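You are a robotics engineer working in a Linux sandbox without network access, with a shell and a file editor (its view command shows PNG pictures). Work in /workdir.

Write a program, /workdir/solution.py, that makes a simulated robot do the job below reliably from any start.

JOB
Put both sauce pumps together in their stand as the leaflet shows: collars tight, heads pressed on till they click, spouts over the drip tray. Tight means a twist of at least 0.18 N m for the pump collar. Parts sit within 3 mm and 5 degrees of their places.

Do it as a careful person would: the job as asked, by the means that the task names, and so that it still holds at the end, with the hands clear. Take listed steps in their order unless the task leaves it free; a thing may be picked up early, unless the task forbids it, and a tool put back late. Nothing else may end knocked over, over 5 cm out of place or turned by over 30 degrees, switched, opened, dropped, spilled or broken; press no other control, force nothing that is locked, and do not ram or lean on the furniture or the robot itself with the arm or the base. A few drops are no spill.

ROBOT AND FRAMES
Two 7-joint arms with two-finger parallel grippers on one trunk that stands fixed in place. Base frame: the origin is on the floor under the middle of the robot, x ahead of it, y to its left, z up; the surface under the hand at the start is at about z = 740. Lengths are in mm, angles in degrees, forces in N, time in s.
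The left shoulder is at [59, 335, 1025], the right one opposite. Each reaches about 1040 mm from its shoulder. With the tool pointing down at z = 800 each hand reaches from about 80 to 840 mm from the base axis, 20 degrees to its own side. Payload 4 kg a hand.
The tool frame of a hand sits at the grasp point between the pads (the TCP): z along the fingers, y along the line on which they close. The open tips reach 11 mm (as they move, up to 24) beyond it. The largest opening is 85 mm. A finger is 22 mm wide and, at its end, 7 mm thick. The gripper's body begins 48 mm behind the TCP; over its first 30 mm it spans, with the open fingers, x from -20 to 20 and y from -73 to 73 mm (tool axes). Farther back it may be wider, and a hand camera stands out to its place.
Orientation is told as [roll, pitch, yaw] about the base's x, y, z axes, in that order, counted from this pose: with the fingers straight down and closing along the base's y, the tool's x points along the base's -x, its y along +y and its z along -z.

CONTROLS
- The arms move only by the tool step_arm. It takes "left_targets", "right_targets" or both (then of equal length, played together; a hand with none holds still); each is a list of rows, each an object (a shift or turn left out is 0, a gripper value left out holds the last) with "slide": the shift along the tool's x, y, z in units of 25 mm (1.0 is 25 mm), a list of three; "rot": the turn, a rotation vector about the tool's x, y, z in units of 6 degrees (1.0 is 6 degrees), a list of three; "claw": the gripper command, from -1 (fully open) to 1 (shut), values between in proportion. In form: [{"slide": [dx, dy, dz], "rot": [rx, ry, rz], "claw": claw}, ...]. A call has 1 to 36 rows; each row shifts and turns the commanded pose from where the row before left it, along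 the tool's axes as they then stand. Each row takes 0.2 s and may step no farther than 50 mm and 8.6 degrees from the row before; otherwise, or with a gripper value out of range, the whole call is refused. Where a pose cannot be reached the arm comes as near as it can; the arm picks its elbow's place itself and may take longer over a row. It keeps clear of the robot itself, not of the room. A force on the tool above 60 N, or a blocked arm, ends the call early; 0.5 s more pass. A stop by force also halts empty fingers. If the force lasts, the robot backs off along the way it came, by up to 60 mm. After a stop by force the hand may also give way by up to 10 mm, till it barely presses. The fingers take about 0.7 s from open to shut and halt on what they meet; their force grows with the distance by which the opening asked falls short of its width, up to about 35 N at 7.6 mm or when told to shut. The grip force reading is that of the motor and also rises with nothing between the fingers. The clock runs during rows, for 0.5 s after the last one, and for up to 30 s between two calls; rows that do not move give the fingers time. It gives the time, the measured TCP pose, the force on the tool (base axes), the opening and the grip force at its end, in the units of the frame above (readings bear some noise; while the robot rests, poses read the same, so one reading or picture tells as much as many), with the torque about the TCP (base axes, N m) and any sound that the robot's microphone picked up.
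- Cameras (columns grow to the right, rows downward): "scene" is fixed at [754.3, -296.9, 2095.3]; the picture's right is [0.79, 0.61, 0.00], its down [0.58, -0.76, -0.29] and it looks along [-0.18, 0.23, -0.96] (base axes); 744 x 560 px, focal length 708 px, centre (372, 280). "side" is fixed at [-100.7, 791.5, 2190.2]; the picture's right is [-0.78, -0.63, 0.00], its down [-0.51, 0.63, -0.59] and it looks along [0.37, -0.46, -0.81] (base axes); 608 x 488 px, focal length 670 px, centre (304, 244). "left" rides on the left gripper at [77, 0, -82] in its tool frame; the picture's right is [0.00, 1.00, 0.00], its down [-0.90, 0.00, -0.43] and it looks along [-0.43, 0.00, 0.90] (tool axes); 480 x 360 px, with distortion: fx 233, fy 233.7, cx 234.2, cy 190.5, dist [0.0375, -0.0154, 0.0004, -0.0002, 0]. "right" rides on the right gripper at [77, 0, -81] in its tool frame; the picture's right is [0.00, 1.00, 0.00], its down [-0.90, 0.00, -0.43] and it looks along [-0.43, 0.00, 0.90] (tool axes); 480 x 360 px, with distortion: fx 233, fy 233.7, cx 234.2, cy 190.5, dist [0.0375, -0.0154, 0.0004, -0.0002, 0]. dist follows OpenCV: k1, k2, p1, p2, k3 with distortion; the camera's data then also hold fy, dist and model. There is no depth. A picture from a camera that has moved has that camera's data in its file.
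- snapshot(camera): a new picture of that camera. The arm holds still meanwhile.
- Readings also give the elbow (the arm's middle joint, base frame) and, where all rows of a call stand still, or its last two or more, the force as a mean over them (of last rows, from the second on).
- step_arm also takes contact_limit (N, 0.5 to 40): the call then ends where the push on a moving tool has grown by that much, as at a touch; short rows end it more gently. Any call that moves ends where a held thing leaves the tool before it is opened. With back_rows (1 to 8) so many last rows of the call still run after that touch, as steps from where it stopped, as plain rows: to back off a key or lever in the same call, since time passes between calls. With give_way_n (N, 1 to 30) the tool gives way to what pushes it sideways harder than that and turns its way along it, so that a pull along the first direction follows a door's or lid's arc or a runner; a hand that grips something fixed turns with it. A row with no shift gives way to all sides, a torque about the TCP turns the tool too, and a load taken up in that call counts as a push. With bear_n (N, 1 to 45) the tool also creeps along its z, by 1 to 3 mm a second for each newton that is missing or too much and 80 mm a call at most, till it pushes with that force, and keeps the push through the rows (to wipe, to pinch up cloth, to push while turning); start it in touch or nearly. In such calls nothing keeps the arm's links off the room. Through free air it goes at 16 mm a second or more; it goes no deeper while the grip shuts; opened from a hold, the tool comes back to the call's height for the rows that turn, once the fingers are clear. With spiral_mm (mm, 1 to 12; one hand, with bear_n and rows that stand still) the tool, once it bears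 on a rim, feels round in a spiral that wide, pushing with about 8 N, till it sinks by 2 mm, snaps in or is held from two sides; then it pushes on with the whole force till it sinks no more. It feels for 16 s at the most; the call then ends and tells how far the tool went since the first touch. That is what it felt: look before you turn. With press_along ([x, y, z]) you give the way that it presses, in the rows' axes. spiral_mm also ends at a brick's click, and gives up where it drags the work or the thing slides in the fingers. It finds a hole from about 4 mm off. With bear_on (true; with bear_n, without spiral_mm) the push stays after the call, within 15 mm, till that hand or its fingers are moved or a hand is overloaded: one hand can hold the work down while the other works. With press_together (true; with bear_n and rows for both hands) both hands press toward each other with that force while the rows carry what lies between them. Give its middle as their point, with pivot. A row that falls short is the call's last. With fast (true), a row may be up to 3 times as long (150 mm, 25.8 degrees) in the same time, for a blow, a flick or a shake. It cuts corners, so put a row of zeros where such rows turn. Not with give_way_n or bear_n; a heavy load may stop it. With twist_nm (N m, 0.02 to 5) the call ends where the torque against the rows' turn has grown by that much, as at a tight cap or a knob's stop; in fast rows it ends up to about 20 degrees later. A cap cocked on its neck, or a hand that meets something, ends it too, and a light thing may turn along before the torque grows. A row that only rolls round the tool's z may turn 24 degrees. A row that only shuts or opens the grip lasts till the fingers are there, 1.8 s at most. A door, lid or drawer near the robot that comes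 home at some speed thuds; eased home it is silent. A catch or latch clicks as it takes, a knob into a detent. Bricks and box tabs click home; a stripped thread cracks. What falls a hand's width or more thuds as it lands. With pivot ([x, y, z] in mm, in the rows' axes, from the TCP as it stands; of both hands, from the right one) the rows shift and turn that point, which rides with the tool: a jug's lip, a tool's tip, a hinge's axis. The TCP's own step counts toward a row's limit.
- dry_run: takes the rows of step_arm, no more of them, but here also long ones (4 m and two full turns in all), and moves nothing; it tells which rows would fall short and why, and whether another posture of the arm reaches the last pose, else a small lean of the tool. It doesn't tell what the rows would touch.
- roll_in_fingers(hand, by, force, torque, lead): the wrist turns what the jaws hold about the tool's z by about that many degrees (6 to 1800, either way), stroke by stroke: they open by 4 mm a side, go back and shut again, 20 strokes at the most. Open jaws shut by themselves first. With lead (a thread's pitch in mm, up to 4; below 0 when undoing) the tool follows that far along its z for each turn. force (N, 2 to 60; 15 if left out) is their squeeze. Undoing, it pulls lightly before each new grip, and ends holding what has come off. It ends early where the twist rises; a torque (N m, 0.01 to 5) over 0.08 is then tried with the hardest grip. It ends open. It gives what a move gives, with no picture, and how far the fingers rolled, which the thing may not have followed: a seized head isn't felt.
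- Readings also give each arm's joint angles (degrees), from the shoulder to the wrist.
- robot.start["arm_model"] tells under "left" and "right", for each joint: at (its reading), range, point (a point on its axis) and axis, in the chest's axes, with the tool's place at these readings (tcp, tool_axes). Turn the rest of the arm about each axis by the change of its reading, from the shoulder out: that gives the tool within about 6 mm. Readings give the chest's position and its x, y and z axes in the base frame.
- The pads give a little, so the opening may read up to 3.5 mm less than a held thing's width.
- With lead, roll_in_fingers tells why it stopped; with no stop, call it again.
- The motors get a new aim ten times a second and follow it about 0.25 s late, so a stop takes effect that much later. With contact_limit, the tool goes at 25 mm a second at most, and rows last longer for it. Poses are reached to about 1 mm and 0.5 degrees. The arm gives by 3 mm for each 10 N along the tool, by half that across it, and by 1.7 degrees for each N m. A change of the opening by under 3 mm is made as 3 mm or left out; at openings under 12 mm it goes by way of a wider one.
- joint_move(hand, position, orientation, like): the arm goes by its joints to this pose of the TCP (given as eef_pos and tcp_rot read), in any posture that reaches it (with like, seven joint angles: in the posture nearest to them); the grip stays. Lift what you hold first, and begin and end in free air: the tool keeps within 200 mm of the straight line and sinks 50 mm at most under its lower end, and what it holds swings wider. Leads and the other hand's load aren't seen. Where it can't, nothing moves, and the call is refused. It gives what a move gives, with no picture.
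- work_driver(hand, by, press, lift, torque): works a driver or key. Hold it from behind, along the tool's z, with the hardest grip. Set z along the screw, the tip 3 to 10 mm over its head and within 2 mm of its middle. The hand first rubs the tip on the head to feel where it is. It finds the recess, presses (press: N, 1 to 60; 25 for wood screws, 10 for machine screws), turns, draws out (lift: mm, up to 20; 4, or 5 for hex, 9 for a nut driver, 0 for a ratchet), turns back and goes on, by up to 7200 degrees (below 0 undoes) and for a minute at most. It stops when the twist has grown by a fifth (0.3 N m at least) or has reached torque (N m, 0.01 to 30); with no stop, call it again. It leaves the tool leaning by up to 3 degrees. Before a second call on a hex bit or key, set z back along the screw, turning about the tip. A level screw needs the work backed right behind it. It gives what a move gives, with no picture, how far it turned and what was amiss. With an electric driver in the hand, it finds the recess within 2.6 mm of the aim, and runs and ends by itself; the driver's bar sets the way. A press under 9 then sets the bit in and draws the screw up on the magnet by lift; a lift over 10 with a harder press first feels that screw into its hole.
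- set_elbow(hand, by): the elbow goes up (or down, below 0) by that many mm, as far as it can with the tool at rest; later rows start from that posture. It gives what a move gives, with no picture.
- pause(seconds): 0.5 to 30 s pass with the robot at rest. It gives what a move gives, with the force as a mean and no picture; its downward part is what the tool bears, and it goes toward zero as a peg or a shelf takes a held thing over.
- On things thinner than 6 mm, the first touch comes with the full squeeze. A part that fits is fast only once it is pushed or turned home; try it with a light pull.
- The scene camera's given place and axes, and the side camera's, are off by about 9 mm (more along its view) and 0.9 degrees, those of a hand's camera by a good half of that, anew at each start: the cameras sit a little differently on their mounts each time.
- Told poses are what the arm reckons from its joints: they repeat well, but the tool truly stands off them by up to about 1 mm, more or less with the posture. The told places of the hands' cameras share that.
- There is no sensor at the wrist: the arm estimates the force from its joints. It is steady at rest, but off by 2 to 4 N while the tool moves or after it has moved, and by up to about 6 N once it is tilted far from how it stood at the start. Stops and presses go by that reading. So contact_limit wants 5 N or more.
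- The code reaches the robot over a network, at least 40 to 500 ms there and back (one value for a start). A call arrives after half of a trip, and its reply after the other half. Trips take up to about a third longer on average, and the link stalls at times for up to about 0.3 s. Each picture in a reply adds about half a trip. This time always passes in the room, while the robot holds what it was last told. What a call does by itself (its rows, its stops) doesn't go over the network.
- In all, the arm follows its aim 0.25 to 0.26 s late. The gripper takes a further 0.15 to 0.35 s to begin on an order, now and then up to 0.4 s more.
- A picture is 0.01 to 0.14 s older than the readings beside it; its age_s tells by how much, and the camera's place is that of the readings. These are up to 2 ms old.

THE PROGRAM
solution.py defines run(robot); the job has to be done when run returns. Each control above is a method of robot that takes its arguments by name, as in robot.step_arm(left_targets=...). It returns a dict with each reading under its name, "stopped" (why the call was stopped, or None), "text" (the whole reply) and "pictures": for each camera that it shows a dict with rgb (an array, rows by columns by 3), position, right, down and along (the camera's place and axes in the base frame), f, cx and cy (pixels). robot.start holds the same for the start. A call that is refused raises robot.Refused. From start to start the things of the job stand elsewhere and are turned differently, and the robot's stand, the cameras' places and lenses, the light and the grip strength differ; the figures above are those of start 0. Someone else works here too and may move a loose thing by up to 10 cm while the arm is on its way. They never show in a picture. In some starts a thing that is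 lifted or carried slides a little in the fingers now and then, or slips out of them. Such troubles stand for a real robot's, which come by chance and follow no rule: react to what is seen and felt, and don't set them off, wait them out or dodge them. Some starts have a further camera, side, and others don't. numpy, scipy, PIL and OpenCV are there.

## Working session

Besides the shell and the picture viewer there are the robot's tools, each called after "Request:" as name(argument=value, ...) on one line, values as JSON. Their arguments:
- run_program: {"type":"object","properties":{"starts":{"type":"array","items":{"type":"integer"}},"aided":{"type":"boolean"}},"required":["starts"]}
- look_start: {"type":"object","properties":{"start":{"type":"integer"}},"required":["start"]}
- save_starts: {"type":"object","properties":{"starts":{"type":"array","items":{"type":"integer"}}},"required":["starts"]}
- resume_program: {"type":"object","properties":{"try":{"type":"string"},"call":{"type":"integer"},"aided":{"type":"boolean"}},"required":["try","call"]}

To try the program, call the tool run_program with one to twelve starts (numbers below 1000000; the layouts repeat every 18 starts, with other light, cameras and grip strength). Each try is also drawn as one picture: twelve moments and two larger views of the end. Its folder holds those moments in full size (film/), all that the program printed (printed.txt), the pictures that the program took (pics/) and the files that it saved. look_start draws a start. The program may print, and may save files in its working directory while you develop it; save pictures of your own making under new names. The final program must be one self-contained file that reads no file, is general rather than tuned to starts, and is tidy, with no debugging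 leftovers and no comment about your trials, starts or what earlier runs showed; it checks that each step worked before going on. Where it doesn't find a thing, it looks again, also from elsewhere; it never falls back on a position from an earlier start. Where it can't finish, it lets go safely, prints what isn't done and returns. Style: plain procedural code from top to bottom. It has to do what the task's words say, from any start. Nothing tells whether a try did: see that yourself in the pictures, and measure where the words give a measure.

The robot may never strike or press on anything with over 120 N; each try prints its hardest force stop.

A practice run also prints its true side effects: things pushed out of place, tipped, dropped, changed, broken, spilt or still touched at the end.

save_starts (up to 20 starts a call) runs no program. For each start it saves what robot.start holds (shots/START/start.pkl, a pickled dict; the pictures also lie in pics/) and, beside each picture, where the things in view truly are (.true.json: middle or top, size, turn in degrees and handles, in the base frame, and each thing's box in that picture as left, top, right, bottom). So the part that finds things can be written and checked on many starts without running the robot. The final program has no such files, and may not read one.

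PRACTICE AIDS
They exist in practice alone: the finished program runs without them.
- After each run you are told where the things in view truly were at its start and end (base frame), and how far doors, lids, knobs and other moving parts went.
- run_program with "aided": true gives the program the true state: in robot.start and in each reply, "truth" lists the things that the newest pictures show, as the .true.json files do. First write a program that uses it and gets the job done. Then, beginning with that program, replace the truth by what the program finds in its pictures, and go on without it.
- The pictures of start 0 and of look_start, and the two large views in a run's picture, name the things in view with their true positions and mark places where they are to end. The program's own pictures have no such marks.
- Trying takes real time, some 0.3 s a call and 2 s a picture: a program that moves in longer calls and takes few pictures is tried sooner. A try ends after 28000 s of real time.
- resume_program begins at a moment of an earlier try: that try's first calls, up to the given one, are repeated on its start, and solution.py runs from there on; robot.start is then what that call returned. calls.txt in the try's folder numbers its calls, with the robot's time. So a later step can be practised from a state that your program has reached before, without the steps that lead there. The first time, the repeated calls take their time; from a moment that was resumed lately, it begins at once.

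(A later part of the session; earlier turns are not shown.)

```bash
cd /workdir && cat src/c_shape.py src/d_see.py
```

```text
# ---------------------------------------------------------------- shapes

def box(width, depth, bottom, top, x=0.0, y=0.0, edges='tbs', hole=None):
    """A solid; edges names those that show in pictures: top, bottom, sides."""
    return dict(T=shift(x, y, (bottom + top) / 2), half=np.array([width, depth, top - bottom]) / 2,
                round=False, edges=edges, hole=hole)


def rod(radius, bottom, top, x=0.0, y=0.0, edges='tbs', hole=None):
    return dict(box(2 * radius, 2 * radius, bottom, top, x, y, edges, hole), round=True)


def pipe(radius, start, end):
    start, end = np.array(start, float), np.array(end, float)
    return dict(rod(radius, 0, norm(end - start), edges='s'), T=frame(X, unit(end - start), (start + end) / 2))


def rectangle(width, depth, z, x=0.0, y=0.0):
    return box(width, depth, z, z, x, y, 't')


def line(a, b, gap):
    count = max(2, int(norm(b - a) / gap))
    return a + np.outer(np.arange(count) + 0.5, b - a) / count, np.tile(unit(b - a), (count, 1))


def creases(solid, gap):
    """Points on the sharp edges of a solid, with the directions of these edges."""
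    a, b, c = solid['half']
    levels = [z for z, name in ((c, 't'), (-c, 'b')) if name in solid['edges']]
    pieces = []
    if solid['round']:
        t = np.linspace(0, 2 * np.pi, max(12, int(2 * np.pi * a / gap)), endpoint=False)
        ring = np.c_[np.cos(t), np.sin(t), 0 * t]
        pieces += [(a * ring + z * Z, np.cross(Z, ring)) for z in levels]
    else:
        corners = np.array([[a, b, 0], [-a, b, 0], [-a, -b, 0], [a, -b, 0]])
        for i, corner in enumerate(corners):
            pieces += [line(corner + z * Z, corners[i - 1] + z * Z, gap) for z in levels]
            if 's' in solid['edges']:
                pieces.append(line(corner - c * Z, corner + c * Z, gap))
    return [(apply(solid['T'], p), t @ solid['T'][:3, :3].T) for p, t in pieces]


def filling(solid, gap, inset):
    """A lattice of points through a solid, kept back from its outer faces by inset."""
    half = np.maximum(solid['half'] - inset, 0)
    steps = [np.linspace(-h, h, 1 + int(np.ceil(2 * h / gap))) for h in half]
    points = np.stack(np.meshgrid(*steps), -1).reshape(-1, 3)
    if solid['round']:
        points[:, :2] *= (abs(points[:, :2]).max(1) / (norm(points[:, :2], axis=1) + 1e-9))[:, None]
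    points = apply(solid['T'], points)
    if solid['hole']:
        hole = solid['hole']
        local = abs(apply(inv(hole['T']), points)) / (hole['half'] + 1e-6)
        across = norm(local[:, :2], axis=1) if hole['round'] else local[:, :2].max(1)
        points = points[(across >= 1) | (local[:, 2] > 1)]
    return points


def spread(points, count=60):
    """So many of the points, each as far as can be from those before it."""
    chosen, distance = [0], np.inf
    while len(chosen) < count:
        distance = np.minimum(distance, norm(points - points[chosen[-1]], axis=1))
        chosen.append(distance.argmax())
    return points[chosen]


def shape(solids, gap=2.0, ball=False):
    holes = [s['hole'] or box(0, 0, 0, 0) for s in solids]
    pieces = [piece for s in solids for q in (s, s['hole']) if q for piece in creases(q, gap)]
    both = solids + holes
    inside = np.vstack([filling(s, max(3, s['half'].max() / 12), 2) for s in solids])
    whole = np.vstack([filling(s, max(5, s['half'].max() / 7), 0) for s in solids])
    return dict(solids=solids, gap=gap, ball=ball, creases=pieces,
                into=inv(np.array([s['T'] for s in both])), half=np.array([s['half'] for s in both]),
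                round=np.array([s['round'] for s in both]),
                inside=spread(inside), bulk=whole, middle=whole.mean(0),
                corners=np.vstack([apply(s['T'], s['half'] * lattice(*[(-1, 1)] * 3)) for s in solids]))


def hidden(model, points, eye):
    """Which points the model hides from the eye; both are given in the model's frame."""
    count = len(model['solids'])
    half = (model['half'] + np.repeat([-0.08, 0.08], count)[:, None]).clip(0)[:, None]
    p = points @ model['into'][:, :3, :3].transpose(0, 2, 1) + model['into'][:, None, :3, 3]
    d = (model['into'][:, :3, :3] @ eye + model['into'][:, :3, 3])[:, None] - p + 1e-9
    near, far = -p / d - half / abs(d), -p / d + half / abs(d)
    a = d[..., 0] ** 2 + d[..., 1] ** 2
    b = (p[..., 0] * d[..., 0] + p[..., 1] * d[..., 1]) / a
    root = np.sqrt((b * b - (p[..., 0] ** 2 + p[..., 1] ** 2 - half[..., 0] ** 2) / a).clip(0))
    circle = model['round'][:, None]
    enter = np.maximum(np.where(circle, -b - root, np.maximum(near[..., 0], near[..., 1])), near[..., 2]).clip(0)
    leave = np.minimum(np.where(circle, -b + root, np.minimum(far[..., 0], far[..., 1])), far[..., 2]).clip(None, 1)
    in_hole = np.minimum(leave[:count], leave[count:]) - np.maximum(enter[:count], enter[count:])
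    return (leave[:count] - enter[:count] - in_hole.clip(0) > 1e-4).any(0)


def clearance(model, points):
    """How far each of the points, given in the model's frame, lies outside it; holes count as filled."""
    count = len(model['solids'])
    p = abs(points @ model['into'][:count, :3, :3].transpose(0, 2, 1) + model['into'][:count, None, :3, 3])
    p[model['round'][:count], :, :2] = norm(p[model['round'][:count], :, :2], axis=2, keepdims=True) * [1, 0]
    p -= model['half'][:count, None]
    return (norm(p.clip(0), axis=2) + p.max(2).clip(None, 0)).min(0)


def outline(model, eye):
    """The model's edges as the eye sees them: points and directions."""
    if model['ball']:
        along = unit(eye)
        facing = frame(unit(np.cross(along, X + 0.01 * Y)), along, (0, 0, 0))
        return creases(dict(rod(7, 0, 0, edges='t'), T=facing), 1.5)[0]
    pieces = list(model['creases'])
    for solid, into in zip(model['solids'], model['into']):
        if solid['round'] and 's' in solid['edges']:
            radius, _, half = solid['half']
            x, y, _ = apply(into, eye)
            for sign in (1, -1):
                t = np.arctan2(y, x) + sign * np.arccos(min(1, radius / np.hypot(x, y)))
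                ends = apply(solid['T'], np.array([[radius * np.cos(t), radius * np.sin(t), z] for z in (-half, half)]))
                pieces.append(line(*ends, model['gap']))
    points, directions = (np.vstack(column) for column in zip(*pieces))
    seen = ~hidden(model, points, eye)
    return points[seen], directions[seen]


def fingertip(width):
    """How far the fingers reach beyond the TCP."""
    return np.sqrt(57.5 ** 2 - (np.clip(width, 0, 86) / 2 - 5.5) ** 2) - 33


def gripper(shut, opened):
    """The space that the hand takes while its fingers go between two openings; the first nine boxes show in its pictures."""
    tip, inner, outer = fingertip(shut), shut / 2, opened / 2
    back = fingertip(opened)
    fingers = [box(across, outer + out - inner + inward, rear, front, y=side * (outer + out + inner - inward) / 2)
               for across, inward, out, rear, front in ((22, 0, 7, back - 7, tip), (22, 0, 13, back - 38, tip - 7),
                                                        (39, np.clip(inner - 7, 0, 8), 15, back - 55, tip - 38),
                                                        (27, 0, 31, back - 68, tip - 44))
               for side in (1, -1)]
    return fingers + [box(39, 2 * min(outer + 48, 73), -95, back - 68), box(76, 88, -150, -85),
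                      box(26, 60, -120, -76, x=-45), box(62, 34, -112, -73, x=69),
                      box(135, 100, -180, -143, x=18), box(104, 104, -370, -150)]


POCKET_X, POCKET_Y, TRAY_Y = 48.0, 37.2, -53.8
JAR = shape([box(54, 74, 0, 78, hole=box(48.7, 69.5, 3, 78))], 3)
SHAPE = {
    'stand': shape([box(181, 163.6, 0, 8.3, edges='t'), rectangle(155.3, 46.5, 12.2, 0, TRAY_Y),
                    box(159.3, 51.4, 8.3, 12.2, 0, TRAY_Y, '', box(151.4, 42.7, 8.3, 12.2, 0, TRAY_Y, 'b'))] +
                   [s for x in (-POCKET_X, POCKET_X) for s in (
                       box(66.1, 86, 8.3, 45, x, POCKET_Y, hole=box(56.2, 76, 8.3, 45, x, POCKET_Y, 'b')),
                       rectangle(59.7, 79.5, 45, x, POCKET_Y), rectangle(65.1, 16.9, 8.4, x, -16.9))], 4),
    'strawberry jar': JAR,
    'chocolate jar': JAR,
    'lid': shape([box(47, 67, 0, 6), box(58, 78, 6, 8.3, edges='tb'), rod(15.6, 8.3, 24, hole=rod(12, 0, 24))]),
    'barrel': shape([rod(10.9, 0, 85), rod(15, 85, 93, hole=rod(8.7, 85, 93, edges='t'))]),
    'ball': shape([rod(6, -5, 5, edges='')], ball=True),
    'plunger': shape([rod(6.4, 0, 13), rod(5.8, 13, 62.8, edges='s'), rod(13.5, 62.8, 66.5),
                      rod(5.6, 66.5, 91), rod(4, 91, 102)]),
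    'collar': shape([rod(21, 0, 26.6, hole=rod(7, 0, 26.6, edges='t'))]),
    'head': shape([rod(11.7, 0, 22), rod(17, 22, 26.3), pipe(3.8, (0, -11.7, 17), (0, -83.6, 14.3)),
                   pipe(3.8, (0, -83.6, 14.3), (0, -85.5, 4.2))]),
    'tray': shape([box(149.3, 39.8, 0, 17)], 3),
    'top of jar': shape([rectangle(48.7, 69.5, 78)]),
    'top of collar': shape([rod(7, 26.6, 26.6, edges='t')], 1.5),
    'top of tray': shape([rectangle(130, 27, 17), rectangle(130, 33, 17)]),
}
for hand in HANDS:
    out = 65 * SIDE[hand]
    SHAPE[hand + ' mat'] = shape([box(328, 207, 0, 10, edges='t'), rod(9, 10, 14, 15, -out, 't', rod(6, 10, 14, 15, -out, 't')),
                                  rod(16, 10, 38, 15, out, 'ts', rod(12, 10, 38, 15, out, 't')),
                                  rod(12.5, 10, 38, 15, 0, 'ts', rod(8, 10, 38, 15, 0, 't'))], 3)

# ---------------------------------------------------------------- pictures

mount = {}      # each hand camera's pose in its tool frame


def make_view(picture, hand, tool_pose, width):
    K = np.array([[picture['f'], 0, picture['cx']], [0, picture.get('fy', picture['f']), picture['cy']], [0, 0, 1]])
    rgb = np.asarray(picture['rgb'], np.uint8)
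    maps = cv2.initUndistortRectifyMap(K, np.array(picture.get('dist', np.zeros(5)), float), None, K,
                                       rgb.shape[1::-1], cv2.CV_32FC1)
    rgb = cv2.remap(rgb, *maps, cv2.INTER_CUBIC, borderMode=cv2.BORDER_REPLICATE)
    smooth = cv2.GaussianBlur(rgb.astype(np.float32), (0, 0), 0.6)
    mixed = smooth @ np.array([[0.33, 0.8, 0.4], [0.34, -0.8, 0.4], [0.33, 0, -0.8]], np.float32)
    gx, gy = cv2.Scharr(mixed, -1, 1, 0, scale=1 / 32), cv2.Scharr(mixed, -1, 0, 1, scale=1 / 32)
    tensor = np.dstack([(gx * gx).sum(2), (gx * gy).sum(2), (gy * gy).sum(2)])
    tensor /= (cv2.GaussianBlur(smooth.mean(2), (0, 0), 8)[..., None] + 30) ** 2
    told = shift(*picture['position'])
    told[:3, :3] = Rotation.from_matrix(np.array([picture[k] for k in ('right', 'down', 'along')]).T).as_matrix()
    mount.setdefault(hand, inv(tool_pose) @ told)
    lines = np.dstack([tensor[..., 0] - tensor[..., 2], 2 * tensor[..., 1]])
    lines = cv2.GaussianBlur(lines / (norm(lines, axis=2, keepdims=True) + 0.03 ** 2), (0, 0), 1.0)
    return dict(hand=hand, K=K, own=np.eye(4), tool=tool_pose, rgb=rgb, tensor=tensor, lines=lines,
                fingers=shape(gripper(width, width + 1)[:9], 1000))


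def camera(view):
    return view['tool'] @ mount[view['hand']] @ view['own']


def project(view, points):
    """Pixels of points given in the camera's frame."""
    K = view['K']
    return points[..., :2] / np.maximum(points[..., 2:], 1) * [K[0, 0], K[1, 1]] + K[:2, 2]


def sample(image, pixels, how=cv2.INTER_LINEAR):
    return cv2.remap(image, pixels.astype(np.float32), None, how)


def body(kind, pose):
    return dict(kind=kind, T=pose, edges=0)


def middle(thing):
    return apply(thing['T'], SHAPE[thing['kind']]['middle'])


def bulk(thing):
    return apply(thing['T'], SHAPE[thing['kind']]['bulk'])


def visible_edges(view, thing, others=()):
    """The thing's edge points that the view shows: in its own frame, as pixels, and their normals there."""
    cam = camera(view)
    relative = inv(cam) @ thing['T']
    points, directions = outline(SHAPE[thing['kind']], inv(relative)[:3, 3])
    pixels = project(view, apply(relative, points))
    keep = (pixels > 4).all(1) & (pixels < np.array(view['rgb'].shape[1::-1]) - 5).all(1)
    if 'unknown' in view:
        keep[keep] = view['unknown'][tuple(np.rint(pixels[keep]).astype(int).T[::-1])] > 0
    covers = [(view['fingers'], view['tool'])] + [(SHAPE[o['kind']], o['T']) for o in others if o is not thing]
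    for model, pose in covers:
        if keep.any():
            keep[keep] = ~hidden(model, apply(inv(pose) @ thing['T'], points[keep]), apply(inv(pose), cam[:3, 3]))
    keep = np.flatnonzero(keep)
    keep = keep[np.sort(np.unique(np.rint(pixels[keep] / 1.4) @ [1, 1000], return_index=True)[1])]
    points, pixels = points[keep], pixels[keep]
    along = unit(project(view, apply(relative, points + 0.1 * directions[keep])) - pixels)
    return points, pixels, along[:, ::-1] * [1, -1]


def match_edges(view, pixels, normals, blur):
    """For each pixel, how far along its normal the picture has an edge, and how surely."""
    steps = np.arange(-int(3 * blur + 2), int(3 * blur + 2) + 0.1, 0.5)
    J = sample(view['tensor'], pixels[:, None] + steps[:, None] * normals[:, None], cv2.INTER_CUBIC)
    nx, ny = normals[:, :1], normals[:, 1:]
    across = J[..., 0] * nx ** 2 + 2 * J[..., 1] * nx * ny + J[..., 2] * ny ** 2
    strength = (across - 4 * (J[..., 0] + J[..., 2] - across)).clip(0)[:, 1:-1]
    g = np.sqrt(across.clip(1e-9))
    a, b, c = g[:, :-2], g[:, 1:-1], g[:, 2:]
    peak = (b > a) & (b >= c)
    place = steps[1:-1] + np.where(peak, 0.25 * (a - c) / np.minimum(a - 2 * b + c, -1e-9), 0)
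    weight = peak * strength / (strength + 0.02 ** 2) * np.exp(-0.5 * (place / blur) ** 2)
    total = weight.sum(1)
    return (weight * place).sum(1) / (total + 1e-9), total


def edge_equations(view, thing, others, blur):
    """Pixel errors of a thing's edges, their weights, and how they change as the thing or the camera moves."""
    points, pixels, normals = visible_edges(view, thing, others)
    if len(points) < 5:
        return np.zeros(0), np.zeros(0), np.zeros((0, 6)), np.zeros((0, 6))
    errors, sureness = match_edges(view, pixels, normals, blur)
    relative = inv(camera(view)) @ thing['T']
    seen = apply(relative, points)
    g = normals * view['K'].diagonal()[:2] / seen[:, 2:]
    g = np.c_[g, -(g * seen[:, :2]).sum(1) / seen[:, 2]]
    h = g @ relative[:3, :3]
    return (errors, sureness, np.c_[h, np.radians(np.cross(points, h))], -np.c_[g, np.radians(np.cross(seen, g))])


def fit(thing, views, blurs, slack, others=(), home=None, about=None):
    """Moves a thing onto its edges in the views and returns the share of its outline that they bear out.

    slack tells how far (mm and degrees, in the frame about) it is expected to lie from the pose home.
    """
    home = thing['T'] if home is None else home
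    M = inv(shift(*middle(thing)) if about is None else about) @ thing['T']
    carry = np.block([[M[:3, :3], np.radians(np.cross(M[:3, 3], M[:3, :3], axisb=0).T)], [np.zeros((3, 3)), M[:3, :3]]])
    prior = carry.T @ np.diag(1 / np.array(slack, float) ** 2) @ carry
    support = 0.0
    for blur in blurs:
        errors, sureness, J, _ = (np.concatenate(c) for c in zip(*(edge_equations(v, thing, others, blur) for v in views)))
        if len(errors) < 8:
            return 0.0
        weights = sureness / (sureness + 0.15) / (0.6 + 0.3 * blur) ** 2
        pull = J.T @ (weights * errors) + prior @ motion(inv(thing['T']) @ home)
        thing['T'] = thing['T'] @ nudge(np.linalg.solve(J.T @ (J * weights[:, None]) + prior, pull))
        support, thing['edges'] = np.minimum(sureness, 1).mean(), len(errors)
    return support


def shifted_pixels(view, points, shifts):
    """Pixels (shift, point) of points in the base frame under each of the shifts."""
    into = view['K'] @ inv(camera(view))[:3]
    a, b = (points @ into[:, :3].T + into[:, 3]).astype(np.float32), (shifts @ into[:, :3].T).astype(np.float32)
    depth = np.maximum(a[:, 2] + b[:, 2:], 1)
    return cv2.merge([(a[:, i] + b[:, i:i + 1]) / depth for i in (0, 1)])


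def edge_scores(thing, views, shifts, others=(), most=70):
    """How well the thing's edges lie along those of the views, under each of the shifts."""
    total, count = np.zeros(len(shifts)), 20
    for view in views:
        points, _, normals = visible_edges(view, thing, others)
        if len(points) > 5:
            every = 1 + len(points) // most
            points, (nx, ny) = points[::every], normals[::every].T
            lines = sample(view['lines'], shifted_pixels(view, apply(thing['T'], points), shifts))
            total += lines.reshape(len(shifts), -1) @ np.c_[nx * nx - ny * ny, 2 * nx * ny].ravel().astype(np.float32)
            count += len(points)
    return total / count


def calibrate(views, stand):
    """Fits the stand together with the cameras' mounts, the arms' biases and each view's own small error."""
    homes = [stand['T']] + [mount[hand] for hand in HANDS] + [np.eye(4)] * (2 + len(views))
    poses = homes[:5] + [view['own'] for view in views]
    told = [view['tool'] for view in views]
    slacks = [(20, 20, 0.5, 0.2, 0.2, 5)] + [(4, 4, 8, 0.4, 0.4, 0.4)] * 2 + [(1, 1, 0.5, 0.01, 0.01, 0.01)] * 2
    prior = 1 / np.ravel(slacks + [(0.4, 0.4, 0.4, 0.06, 0.06, 0.06)] * len(views)) ** 2
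    for blur in (1, 1, 1, 0.7, 0.7, 0.7):
        A = np.diag(prior)
        b = prior * np.concatenate([motion(inv(pose) @ home) for pose, home in zip(poses, homes)])
        for i, view in enumerate(views, 5):
            errors, sureness, by_stand, by_camera = edge_equations(view, stand, (), blur)
            weights = sureness / (sureness + 0.15) / (1 + 0.5 * blur) ** 2
            J = np.c_[by_stand, by_camera, -by_stand[:, :3] @ stand['T'][:3, :3].T, 0 * by_stand[:, 3:], by_camera]
            side = HANDS.index(view['hand'])
            at = (6 * np.array([[0], [1 + side], [3 + side], [i]]) + np.arange(6)).ravel()
            A[np.ix_(at, at)] += J.T @ (J * weights[:, None])
            b[at] += J.T @ (weights * errors)
        poses = [pose @ nudge(d) for pose, d in zip(poses, np.linalg.solve(A, b).reshape(-1, 6))]
        stand['T'] = poses[0]
        mount.update(zip(HANDS, poses[1:3]))
        bias.update(zip(HANDS, poses[3:5]))
        for view, T, own in zip(views, told, poses[5:]):
            view.update(tool=bias[view['hand']] @ T, own=own)


def spot(stand, view):
    """Where a view that may be well off its told place shows the stand: the support and the pose."""
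    shifts = lattice(np.arange(-24, 25, 2), np.arange(-24, 25, 2), np.arange(-10, 11, 5))
    tries = []
    for yaw in (-2, 0, 2):
        seen = body('stand', stand['T'] @ turn(Z, yaw))
        seen['T'] = shift(*shifts[edge_scores(seen, [view], shifts, most=200).argmax()]) @ seen['T']
        tries.append((fit(seen, [view], (2, 1.5, 1.5, 1, 1, 1, 0.7, 0.7), (5, 5, 5, 0.6, 0.6, 2)), seen['T']))
    return max(tries, key=lambda t: t[0])
```

```bash
cd /workdir && cat src/e_find.py
```

```text
# ---------------------------------------------------------------- colours

# Each material's red against green, blue against green and brightness, as logarithms and
# relative to the wood of the table; then the spreads of the three.
PAINTS = {
    'wood': [(0, 0, 0, 0.04, 0.07, 0.4)],
    'mat': [(-0.32, 0.38, 0, 0.022, 0.022, 0.45)],
    'grey': [(-0.235, 0.335, -0.3, 0.022, 0.025, 0.9), (-0.235, 0.33, -1.7, 0.06, 0.06, 0.5)],
    'cream': [(-0.21, 0.28, 0.25, 0.025, 0.03, 0.45)],
    'red': [(1.3, 0.35, -1.9, 0.45, 0.25, 0.7), (0.3, 0.33, -0.7, 0.3, 0.07, 0.5)],
    'brown': [(0.33, -0.08, -1.5, 0.14, 0.12, 0.6), (-0.03, 0.2, -0.8, 0.1, 0.07, 0.4)],
    'blue': [(-0.75, 0.85, -0.5, 0.22, 0.2, 0.5)],
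}
wood = {}       # the table's colour in each camera
backdrop = []   # views of the table with the parts left out


def balance_white(view):
    light = np.log(view['rgb'][:230:2, ::2].reshape(-1, 3) + 4.0)
    red, green, blue = light.T
    light = light[(red - green > 0.1) & (green - blue > 0.25) & (green > 3.6)]
    wood[view['hand']] = np.median(light - light[:, 1:2], 0) + np.median(light[:, 1])


def leave_out(view, solids):
    """Marks the pixels of these solids, given by their corners in the base frame, as showing nothing."""
    free = np.ones_like(paints(view)['any'])
    for corners in apply(inv(camera(view)), solids).reshape(-1, 8, 3):
        if corners[:, 2].max() > 20:
            cv2.fillConvexPoly(free, cv2.convexHull(np.int32(project(view, corners) / 2)), 0)
    return dict(view, paints={name: free * share for name, share in paints(view).items()})


def paints(view):
    """For each material, how likely each pixel shows it (at half size); 'any' is 0 where the hand is in the way."""
    if 'paints' not in view:
        light = np.log(cv2.pyrDown(view['rgb'].astype(np.float32)) + 4) - wood[view['hand']]
        tint = light @ np.array([[1, 0, 0], [-1, -1, 1], [0, 1, 0]])
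        likely = {name: sum((1 + (((tint - row[:3]) / row[3:]) ** 2).sum(2) / 4) ** -4 / np.prod(row[3:]) for row in rows)
                  for name, rows in PAINTS.items()}
        share = {name: (p / sum(likely.values())).astype(np.float32) for name, p in likely.items()}
        share.update(any=np.ones_like(share['red']), ground=share['wood'] + share['mat'],
                     pale=share['grey'] + share['cream'] + 0.4 * share['brown'])
        share['any'][:3] = 0
        view['paints'] = {name: share[name] * share['any'] for name in ('any', 'ground', 'mat', 'red', 'brown', 'blue', 'pale')}
        view.update(leave_out(view, apply(view['tool'], view['fingers']['corners'])))
    return view['paints']


def paint_share(views, paint, points, shifts):
    """For each shift and point, the share of the views that show this material there."""
    found, seen = np.zeros((len(shifts), len(points)), np.float32), 0.2
    for view in views:
        pixels = shifted_pixels(view, points, shifts) / 2
        found = found + sample(paints(view)[paint], pixels)
        seen = seen + sample(paints(view)['any'], pixels)
    return found / seen


# ---------------------------------------------------------------- finding things

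# Each kind's material, the turn about its z that changes nothing, and the ways it can lie (turns about x and y).
KINDS = {
    'stand': ('pale', 360, [(0, 0)]),
    'left mat': ('mat', 360, [(0, 0)]),
    'right mat': ('mat', 360, [(0, 0)]),
    'strawberry jar': ('red', 180, [(0, 0), (90, 0), (0, 90), (180, 0)]),
    'chocolate jar': ('brown', 180, [(0, 0), (90, 0), (0, 90), (180, 0)]),
    'tray': ('pale', 180, [(0, 0), (90, 0), (180, 0)]),
    'lid': ('pale', 180, [(0, 0), (180, 0)]),
    'head': ('pale', 360, [(0, 0), (180, 0), (0, 76), (0, -76)]),
    'barrel': ('pale', 0, [(0, 0), (87, 0), (180, 0)]),
    'collar': ('pale', 0, [(0, 0), (90, 0), (180, 0)]),
    'plunger': ('pale', 0, [(0, 0), (84, 0)]),
    'ball': ('blue', 0, [(0, 0)]),
}
FLAT = ('stand', 'left mat', 'right mat')
things = []     # all that has been found, the stand first; a part that is in its place has 'placed'
BLURS = (1.5, 1.5, 1, 1, 0.7, 0.7)
FLUSH = (2, 2, 0.05, 0.02, 0.02, 2)     # the slack of a thing whose height is known and that stands straight
CELL, CORNER, FAR_CORNER = 5.0, np.array([180, -570, TABLE + 5]), (870, 540)    # the grid over the table
FARTHEST = 805  # how far ahead the hand cameras see the table well


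def resting(kind, rest):
    """The pose of a thing that lies in this way with its middle over the origin."""
    thing = body(kind, turn(X, rest[0]) @ turn(Y, rest[1]))
    return shift(*-middle(thing)[:2], -bulk(thing)[:, 2].min()) @ thing['T']


def surroundings(thing):
    """Points within a thing, and points just beside it as seen from above."""
    inside = apply(thing['T'], SHAPE[thing['kind']]['inside'])
    points = np.vstack([bulk(thing)[::3] + 11 * turn(Z, a)[:3, 0] for a in range(0, 360, 45)])
    points = points[cKDTree(bulk(thing)[:, :2]).query(points[:, :2])[0] > 8]
    return inside, spread(points)


def guesses(kind, rest, volume, count):
    """The poses at which the form of a kind best fills a volume of its material."""
    found = []
    margin = 44
    padded = np.pad(volume, ((0, 0), (margin, margin), (margin, margin)))
    layers, rows, columns = volume.shape
    pose = resting(kind, rest)
    inside, beside = surroundings(body(kind, pose))
    period = KINDS[kind][1] if rest[0] % 180 == rest[1] == 0 else 360
    radius = min(norm(inside[:, :2], axis=1).max(), 110)
    yaws = np.linspace(0, period, 1 + int(np.radians(period) * radius / 7), endpoint=False)
    for yaw in range(-10, 11, 2) if 'mat' in kind else yaws:
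        score = np.zeros((rows, columns), np.float32)
        for points, weight in ((inside, 1 / 60), (beside, -0.6 / 60)):
            cells = np.rint(apply(turn(Z, yaw), points) / CELL).astype(int) + [margin, margin, 0]
            score += weight * sum(padded[min(k, layers - 1), i:i + rows, j:j + columns] for i, j, k in cells)
        for i, j in np.argwhere((score >= cv2.dilate(score, np.ones((5, 5)))) & (score > max(0.15, 0.4 * score.max()))):
            found.append((score[i, j], shift(*CORNER + CELL * np.array([i, j, 0])) @ turn(Z, yaw) @ pose))
    kept, forms = [], []
    for _, pose in sorted(found, key=lambda f: -f[0])[:30 * count]:
        form = apply(pose, SHAPE[kind]['inside'])
        if len(kept) < count and all(norm(form - other, axis=1).mean() > 13 for other in forms):
            kept.append(body(kind, pose))
            forms.append(form)
    return kept


def showing(views, thing, most=4):
    """The views that show the thing best."""
    points = apply(thing['T'], SHAPE[thing['kind']]['inside'])
    shares = [sample(paints(v)['any'], shifted_pixels(v, points, np.zeros((1, 3))) / 2).mean() for v in views]
    worth = [share / norm(camera(v)[:3, 3] - points.mean(0)) for share, v in zip(shares, views)]
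    return [views[i] for i in np.argsort(worth)[::-1][:most] if shares[i] > 0.3]


def colour_match(thing, views):
    inside, beside = (paint_share(views, KINDS[thing['kind']][0], p, np.zeros((1, 3))).mean() for p in surroundings(thing))
    return inside - 0.5 * beside


def loose(some):
    return [t for t in some if not t.get('placed') and t['kind'] not in FLAT]


def overlap(thing, others):
    """Whether the thing would lie within one of the others or within the table."""
    points = apply(thing['T'], SHAPE[thing['kind']]['inside'])
    return points[:, 2].min() < TABLE - 4 or any(
        (clearance(SHAPE[o['kind']], apply(inv(o['T']), points)) < 0).mean() > (0.12 if loose([o]) else 0.35) for o in others)


def turned(thing, rotation):
    """The thing turned about its middle by a rotation vector of the base frame; a ball always counts as upright."""
    spin = turn(rotation, thing['kind'] != 'ball')
    return body(thing['kind'], shift(*middle(thing)) @ spin @ shift(*-middle(thing)) @ thing['T'])


def on_table(T):
    return frame(unit(T[:3, 0] * [1, 1, 0]), Z, (T[0, 3], T[1, 3], TABLE))


def ground(points, margin=0):
    """The height of the table, or of a mat or the stand's base on it that is taken as wider by margin, under each of the points."""
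    heights = np.full(len(points), TABLE)
    for thing in things:
        if thing['kind'] in FLAT:
            half = SHAPE[thing['kind']]['half'][0]
            heights[(abs(apply(inv(thing['T']), points)[:, :2]) < half[:2] + margin).all(1)] = TABLE + 2 * half[2]
    return heights


def would_topple(thing, others):
    """Whether the thing's middle lies beside all the points at which something bears it; a head's weight isn't in its middle."""
    points = bulk(thing)
    gaps = np.min([points[:, 2] - ground(points, 4)] + [clearance(SHAPE[o['kind']], apply(inv(o['T']), points)) for o in others], 0)
    feet = cv2.convexHull(np.float32(points[gaps < max(gaps.min(), 0) + 2.2, :2]))
    return thing['kind'] != 'head' and cv2.pointPolygonTest(feet, middle(thing)[:2], True) < -6


def fit_loose(thing, views, slack, others):
    """Fits a loose thing. Where it can, it rests on the table or a mat, and level unless it lies across a mat's edge."""
    kind, support = thing['kind'], fit(thing, views, BLURS, slack, others)
    up = thing['T'][2, :3]
    level = turned(thing, np.degrees(np.cross(thing['T'][:3, :3] @ np.rint(up), Z)))
    heights, under = bulk(level)[:, 2] - bulk(level)[:, 2].min(), ground(bulk(level))
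    base = under.min() if kind == 'head' else ground(middle(level)[None])
    flat = (abs(up).max() if KINDS[kind][1] == 180 else abs(up[2])) > 0.99 and (base + heights + 1 > under).all()
    rested = level if flat and kind != 'ball' else body(kind, thing['T'])
    feet, doubt = (middle(rested)[None] - 7 * Z, 7) if kind == 'ball' else (bulk(rested), 3)
    height = min((min(feet[:, 2] - ground(feet, margin)) for margin in (0, -doubt, doubt)), key=abs)
    ray = middle(rested) - camera(views[0])[:3, 3]
    if abs(height) < 9:
        rested['T'] = shift(*-height * ray / ray[2]) @ rested['T']
        resting_support = fit(rested, views, BLURS[1:], FLUSH if flat else (2, 2, 0.1, 1, 1, 2), others)
        if resting_support > support - 0.15:
            thing.update(rested)
            return resting_support
    return support - 0.1


def neighbours(thing, reach):
    return [t for t in things if t is not thing and norm(middle(t) - middle(thing)) < reach]


def settle(tries, views, reach=9):
    """Of rough poses of a thing, the one that the views bear out best after a fit."""
    shifts = lattice(np.linspace(-reach, reach, 11), np.linspace(-reach, reach, 11), (-5, 0, 5))
    ranked = []
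    for thing in tries:
        scores = edge_scores(thing, showing(views, thing), shifts)
        ranked.append((scores.max(), body(thing['kind'], shift(*shifts[scores.argmax()]) @ thing['T'])))
    best = dict(score=0, edges=0)
    for _, thing in sorted(ranked, key=lambda r: -r[0])[:4]:
        seen_in, near = showing(views, thing), neighbours(thing, 150)
        if not seen_in:
            continue
        if thing['kind'] in FLAT:
            support = fit(thing, seen_in, BLURS, (4, 4, 0.3, 0.05, 0.05, 4), near, on_table(thing['T']))
        else:
            support = fit_loose(thing, seen_in, (4, 4, 4, 4, 4, 4), near) - 0.25 * would_topple(thing, near)
        before = paint_share(backdrop, KINDS[thing['kind']][0], surroundings(thing)[0], np.zeros((1, 3))).mean()
        before *= np.clip(edge_scores(thing, showing(backdrop, thing), np.zeros((1, 3)), near)[0] / 0.25, 0, 1)
        enough = min(thing['edges'] / (40 if thing['kind'] == 'ball' else 120), 1)
        thing['score'] = 0 if overlap(thing, near) else enough * (support + 0.3 * colour_match(thing, seen_in) - 0.5 * before)
        best = max(best, thing, key=lambda t: t['score'])
    return best


def wobbles(thing, size):
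    """The thing turned both ways and, unless it always lies flat, tilted to six sides."""
    if thing['kind'] in FLAT:
        return [turned(thing, a * Z) for a in np.linspace(-size, size, 10) / 3]
    return [turned(thing, size * axis) for axis in [turn(Z, a)[:3, 0] for a in range(0, 360, 60)] + [Z / 2, -Z / 2]]


def polish(best, views):
    for _ in range(3):
        better = settle(wobbles(best, 7), views, 6) if best['score'] else best
        if better['score'] < best['score'] + 0.03:
            break
        best = better
    return best


def disc(size):
    return cv2.getStructuringElement(cv2.MORPH_ELLIPSE, (size, size))


def paint_volume(views, paint, layers=22):
    """The share of a material in a grid over the table: layers, then x, then y."""
    rows, columns = (np.arange(a, b, CELL) for a, b in zip(CORNER, FAR_CORNER))
    shifts = lattice(CORNER[2] + CELL * np.arange(layers), rows, [0])[:, [1, 2, 0]]
    return paint_share(views, paint, lattice([0], columns, [0]), shifts).reshape(layers, len(rows), -1)


def footprints(shape_of_map):
    """A map of the table with 1 where a known part stands, or the stand as long as there is no backdrop."""
    covered = np.zeros(shape_of_map, np.uint8)
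    for other in things:
        if other['kind'] not in FLAT[0 if backdrop else 1:]:
            cv2.fillConvexPoly(covered, cv2.convexHull(np.int32(np.rint((bulk(other) - CORNER)[:, 1::-1] / CELL))), 1)
    return covered


def table_edges(views):
    """The grid cells of the table's near, right and left edges."""
    bare = paint_volume(views, 'ground', 1)[0] > 0.6
    near = np.argmax(bare.mean(1) > 0.4)
    across = np.flatnonzero(np.convolve(bare[near:near + 80].mean(0) > 0.4, np.ones(7), 'same') > 3.5)
    return near, across[0], across[-1]


def clutter_map(views):
    """Where something big that is no part of the job stands on the table."""
    bare = np.max([paint_volume([v], 'ground', 1)[0] for v in views], 0) > 0.5
    covered = np.uint8(~bare & (cv2.dilate(footprints(bare.shape), disc(5)) == 0))
    return covered & cv2.dilate(cv2.morphologyEx(covered, cv2.MORPH_OPEN, disc(19)), disc(11))


def worth(thing, belief=1):
    """How much speaks for a find; belief (up to 1) tells how likely it is to lie otherwise than upright."""
    return thing['score'] and max(thing['score'] - 0.45, 0.001) * thing['edges'] ** 0.5 * (1 if thing['T'][2, 2] > 0.7 else belief)


def search(kind, volume, views, belief):
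    """The best find of a kind in a volume of its material."""
    volume = volume * (1 - footprints(volume.shape[1:]))
    if 'mat' in kind:
        volume *= SIDE[kind.split()[0]] * np.arange(CORNER[1], FAR_CORNER[1], CELL) > 0
    upright, *fallen = KINDS[kind][2]
    tries = guesses(kind, upright, volume, 6 if kind in FLAT else 40)
    best = settle(tries, views)
    if best['score'] < 0.8 and kind != 'ball':
        tilted = [t for thing in tries[:8] for t in wobbles(thing, 22 if kind == 'collar' else 13)]
        best = max(best, settle(tilted, views), key=lambda t: worth(t, belief))
    best = polish(best, views)
    for rest in fallen:
        if best['score'] - 0.45 < 0.6 * belief:
            best = max(best, polish(settle(guesses(kind, rest, volume, 10), views), views), key=lambda t: worth(t, belief))
    return best


def edge_density(view):
    density = cv2.GaussianBlur(cv2.pyrDown(norm(view['lines'], axis=2)), (0, 0), 2)
    return dict(view, paints=dict(paints(view), edges=density * paints(view)['any']))


def unexplained(view):
    """The view without the edges of the known things."""
    unknown = np.ones(view['rgb'].shape[:2], np.uint8)
    for thing in things:
        for pixel in visible_edges(view, thing, neighbours(thing, 200))[1]:
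            cv2.circle(unknown, np.rint(pixel).astype(int), 2, 0, -1)
    return dict(view, lines=view['lines'] * unknown[..., None], unknown=unknown)


def suspects(views, count):
    """The places with the most edges that are new and belong to no known thing."""
    now, before = (paint_volume([edge_density(v) for v in some], 'edges') for some in (map(unexplained, views), backdrop))
    new = cv2.GaussianBlur((now - before).clip(0).max(0), (0, 0), 3) * room['open']
    peaks = np.argwhere((new >= cv2.dilate(new, disc(21))) & (new > 0))
    return [CORNER + CELL * np.r_[peak, 0] for peak in sorted(peaks, key=lambda peak: -new[tuple(peak)])[:count]]


def attitudes(kind):
    """Poses over the origin in which a part may lie or lean."""
    period, rests = KINDS[kind][1:]
    leans = [np.add(rest, lean) for rest in rests for lean in ((0, 0), (20, 0), (-20, 0), (0, 20), (0, -20))]
    for rest in leans if period else lattice(range(0, 181 * (kind != 'ball') + 1, 15), [0]):
        straight = rest[0] % 180 == rest[1] == 0
        for yaw in range(0, (period or 1) if straight else 360, 12):
            yield turn(Z, yaw) @ resting(kind, rest)


def evidence(thing):
    return thing['score'] and (thing['score'] - 0.35) * thing['edges']


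def comb(kind, place, views, tries):
    """The best find of a kind round a place, by its edges alone; tries are poses that are already thought of."""
    views = [unexplained(v) for v in views]
    blurred = [dict(v, lines=cv2.GaussianBlur(v['lines'], (0, 0), 2), unknown=1 + v['unknown'])
               for v in showing(views, body(kind, shift(*place)), 3)]
    on_stand = clearance(SHAPE['stand'], apply(inv(things[0]['T']), place[None]))[0] < 30
    shifts = lattice(range(-44, 45, 4), range(-44, 45, 4), (1, 9) + (45, 90) * int(on_stand))
    ranked = []
    for pose in attitudes(kind):
        thing = body(kind, shift(*place[:2], TABLE) @ pose)
        scores = edge_scores(thing, blurred, shifts, most=50)
        ranked.append((scores.max(), body(kind, shift(*shifts[scores.argmax()]) @ thing['T'])))
    more = [thing for _, thing in sorted(ranked, key=lambda r: -r[0])[:60] if not overlap(thing, neighbours(thing, 150))]
    best = polish(max((settle(some, views, 6) for some in (tries, more[:8], more[8:16], more[16:24])), key=evidence), views)
    flipped = [turned(best, 180 * axis) for axis in best['T'][:3, :2].T] if best['score'] else []
    return max(best, polish(settle(flipped, views), views), key=evidence)
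```

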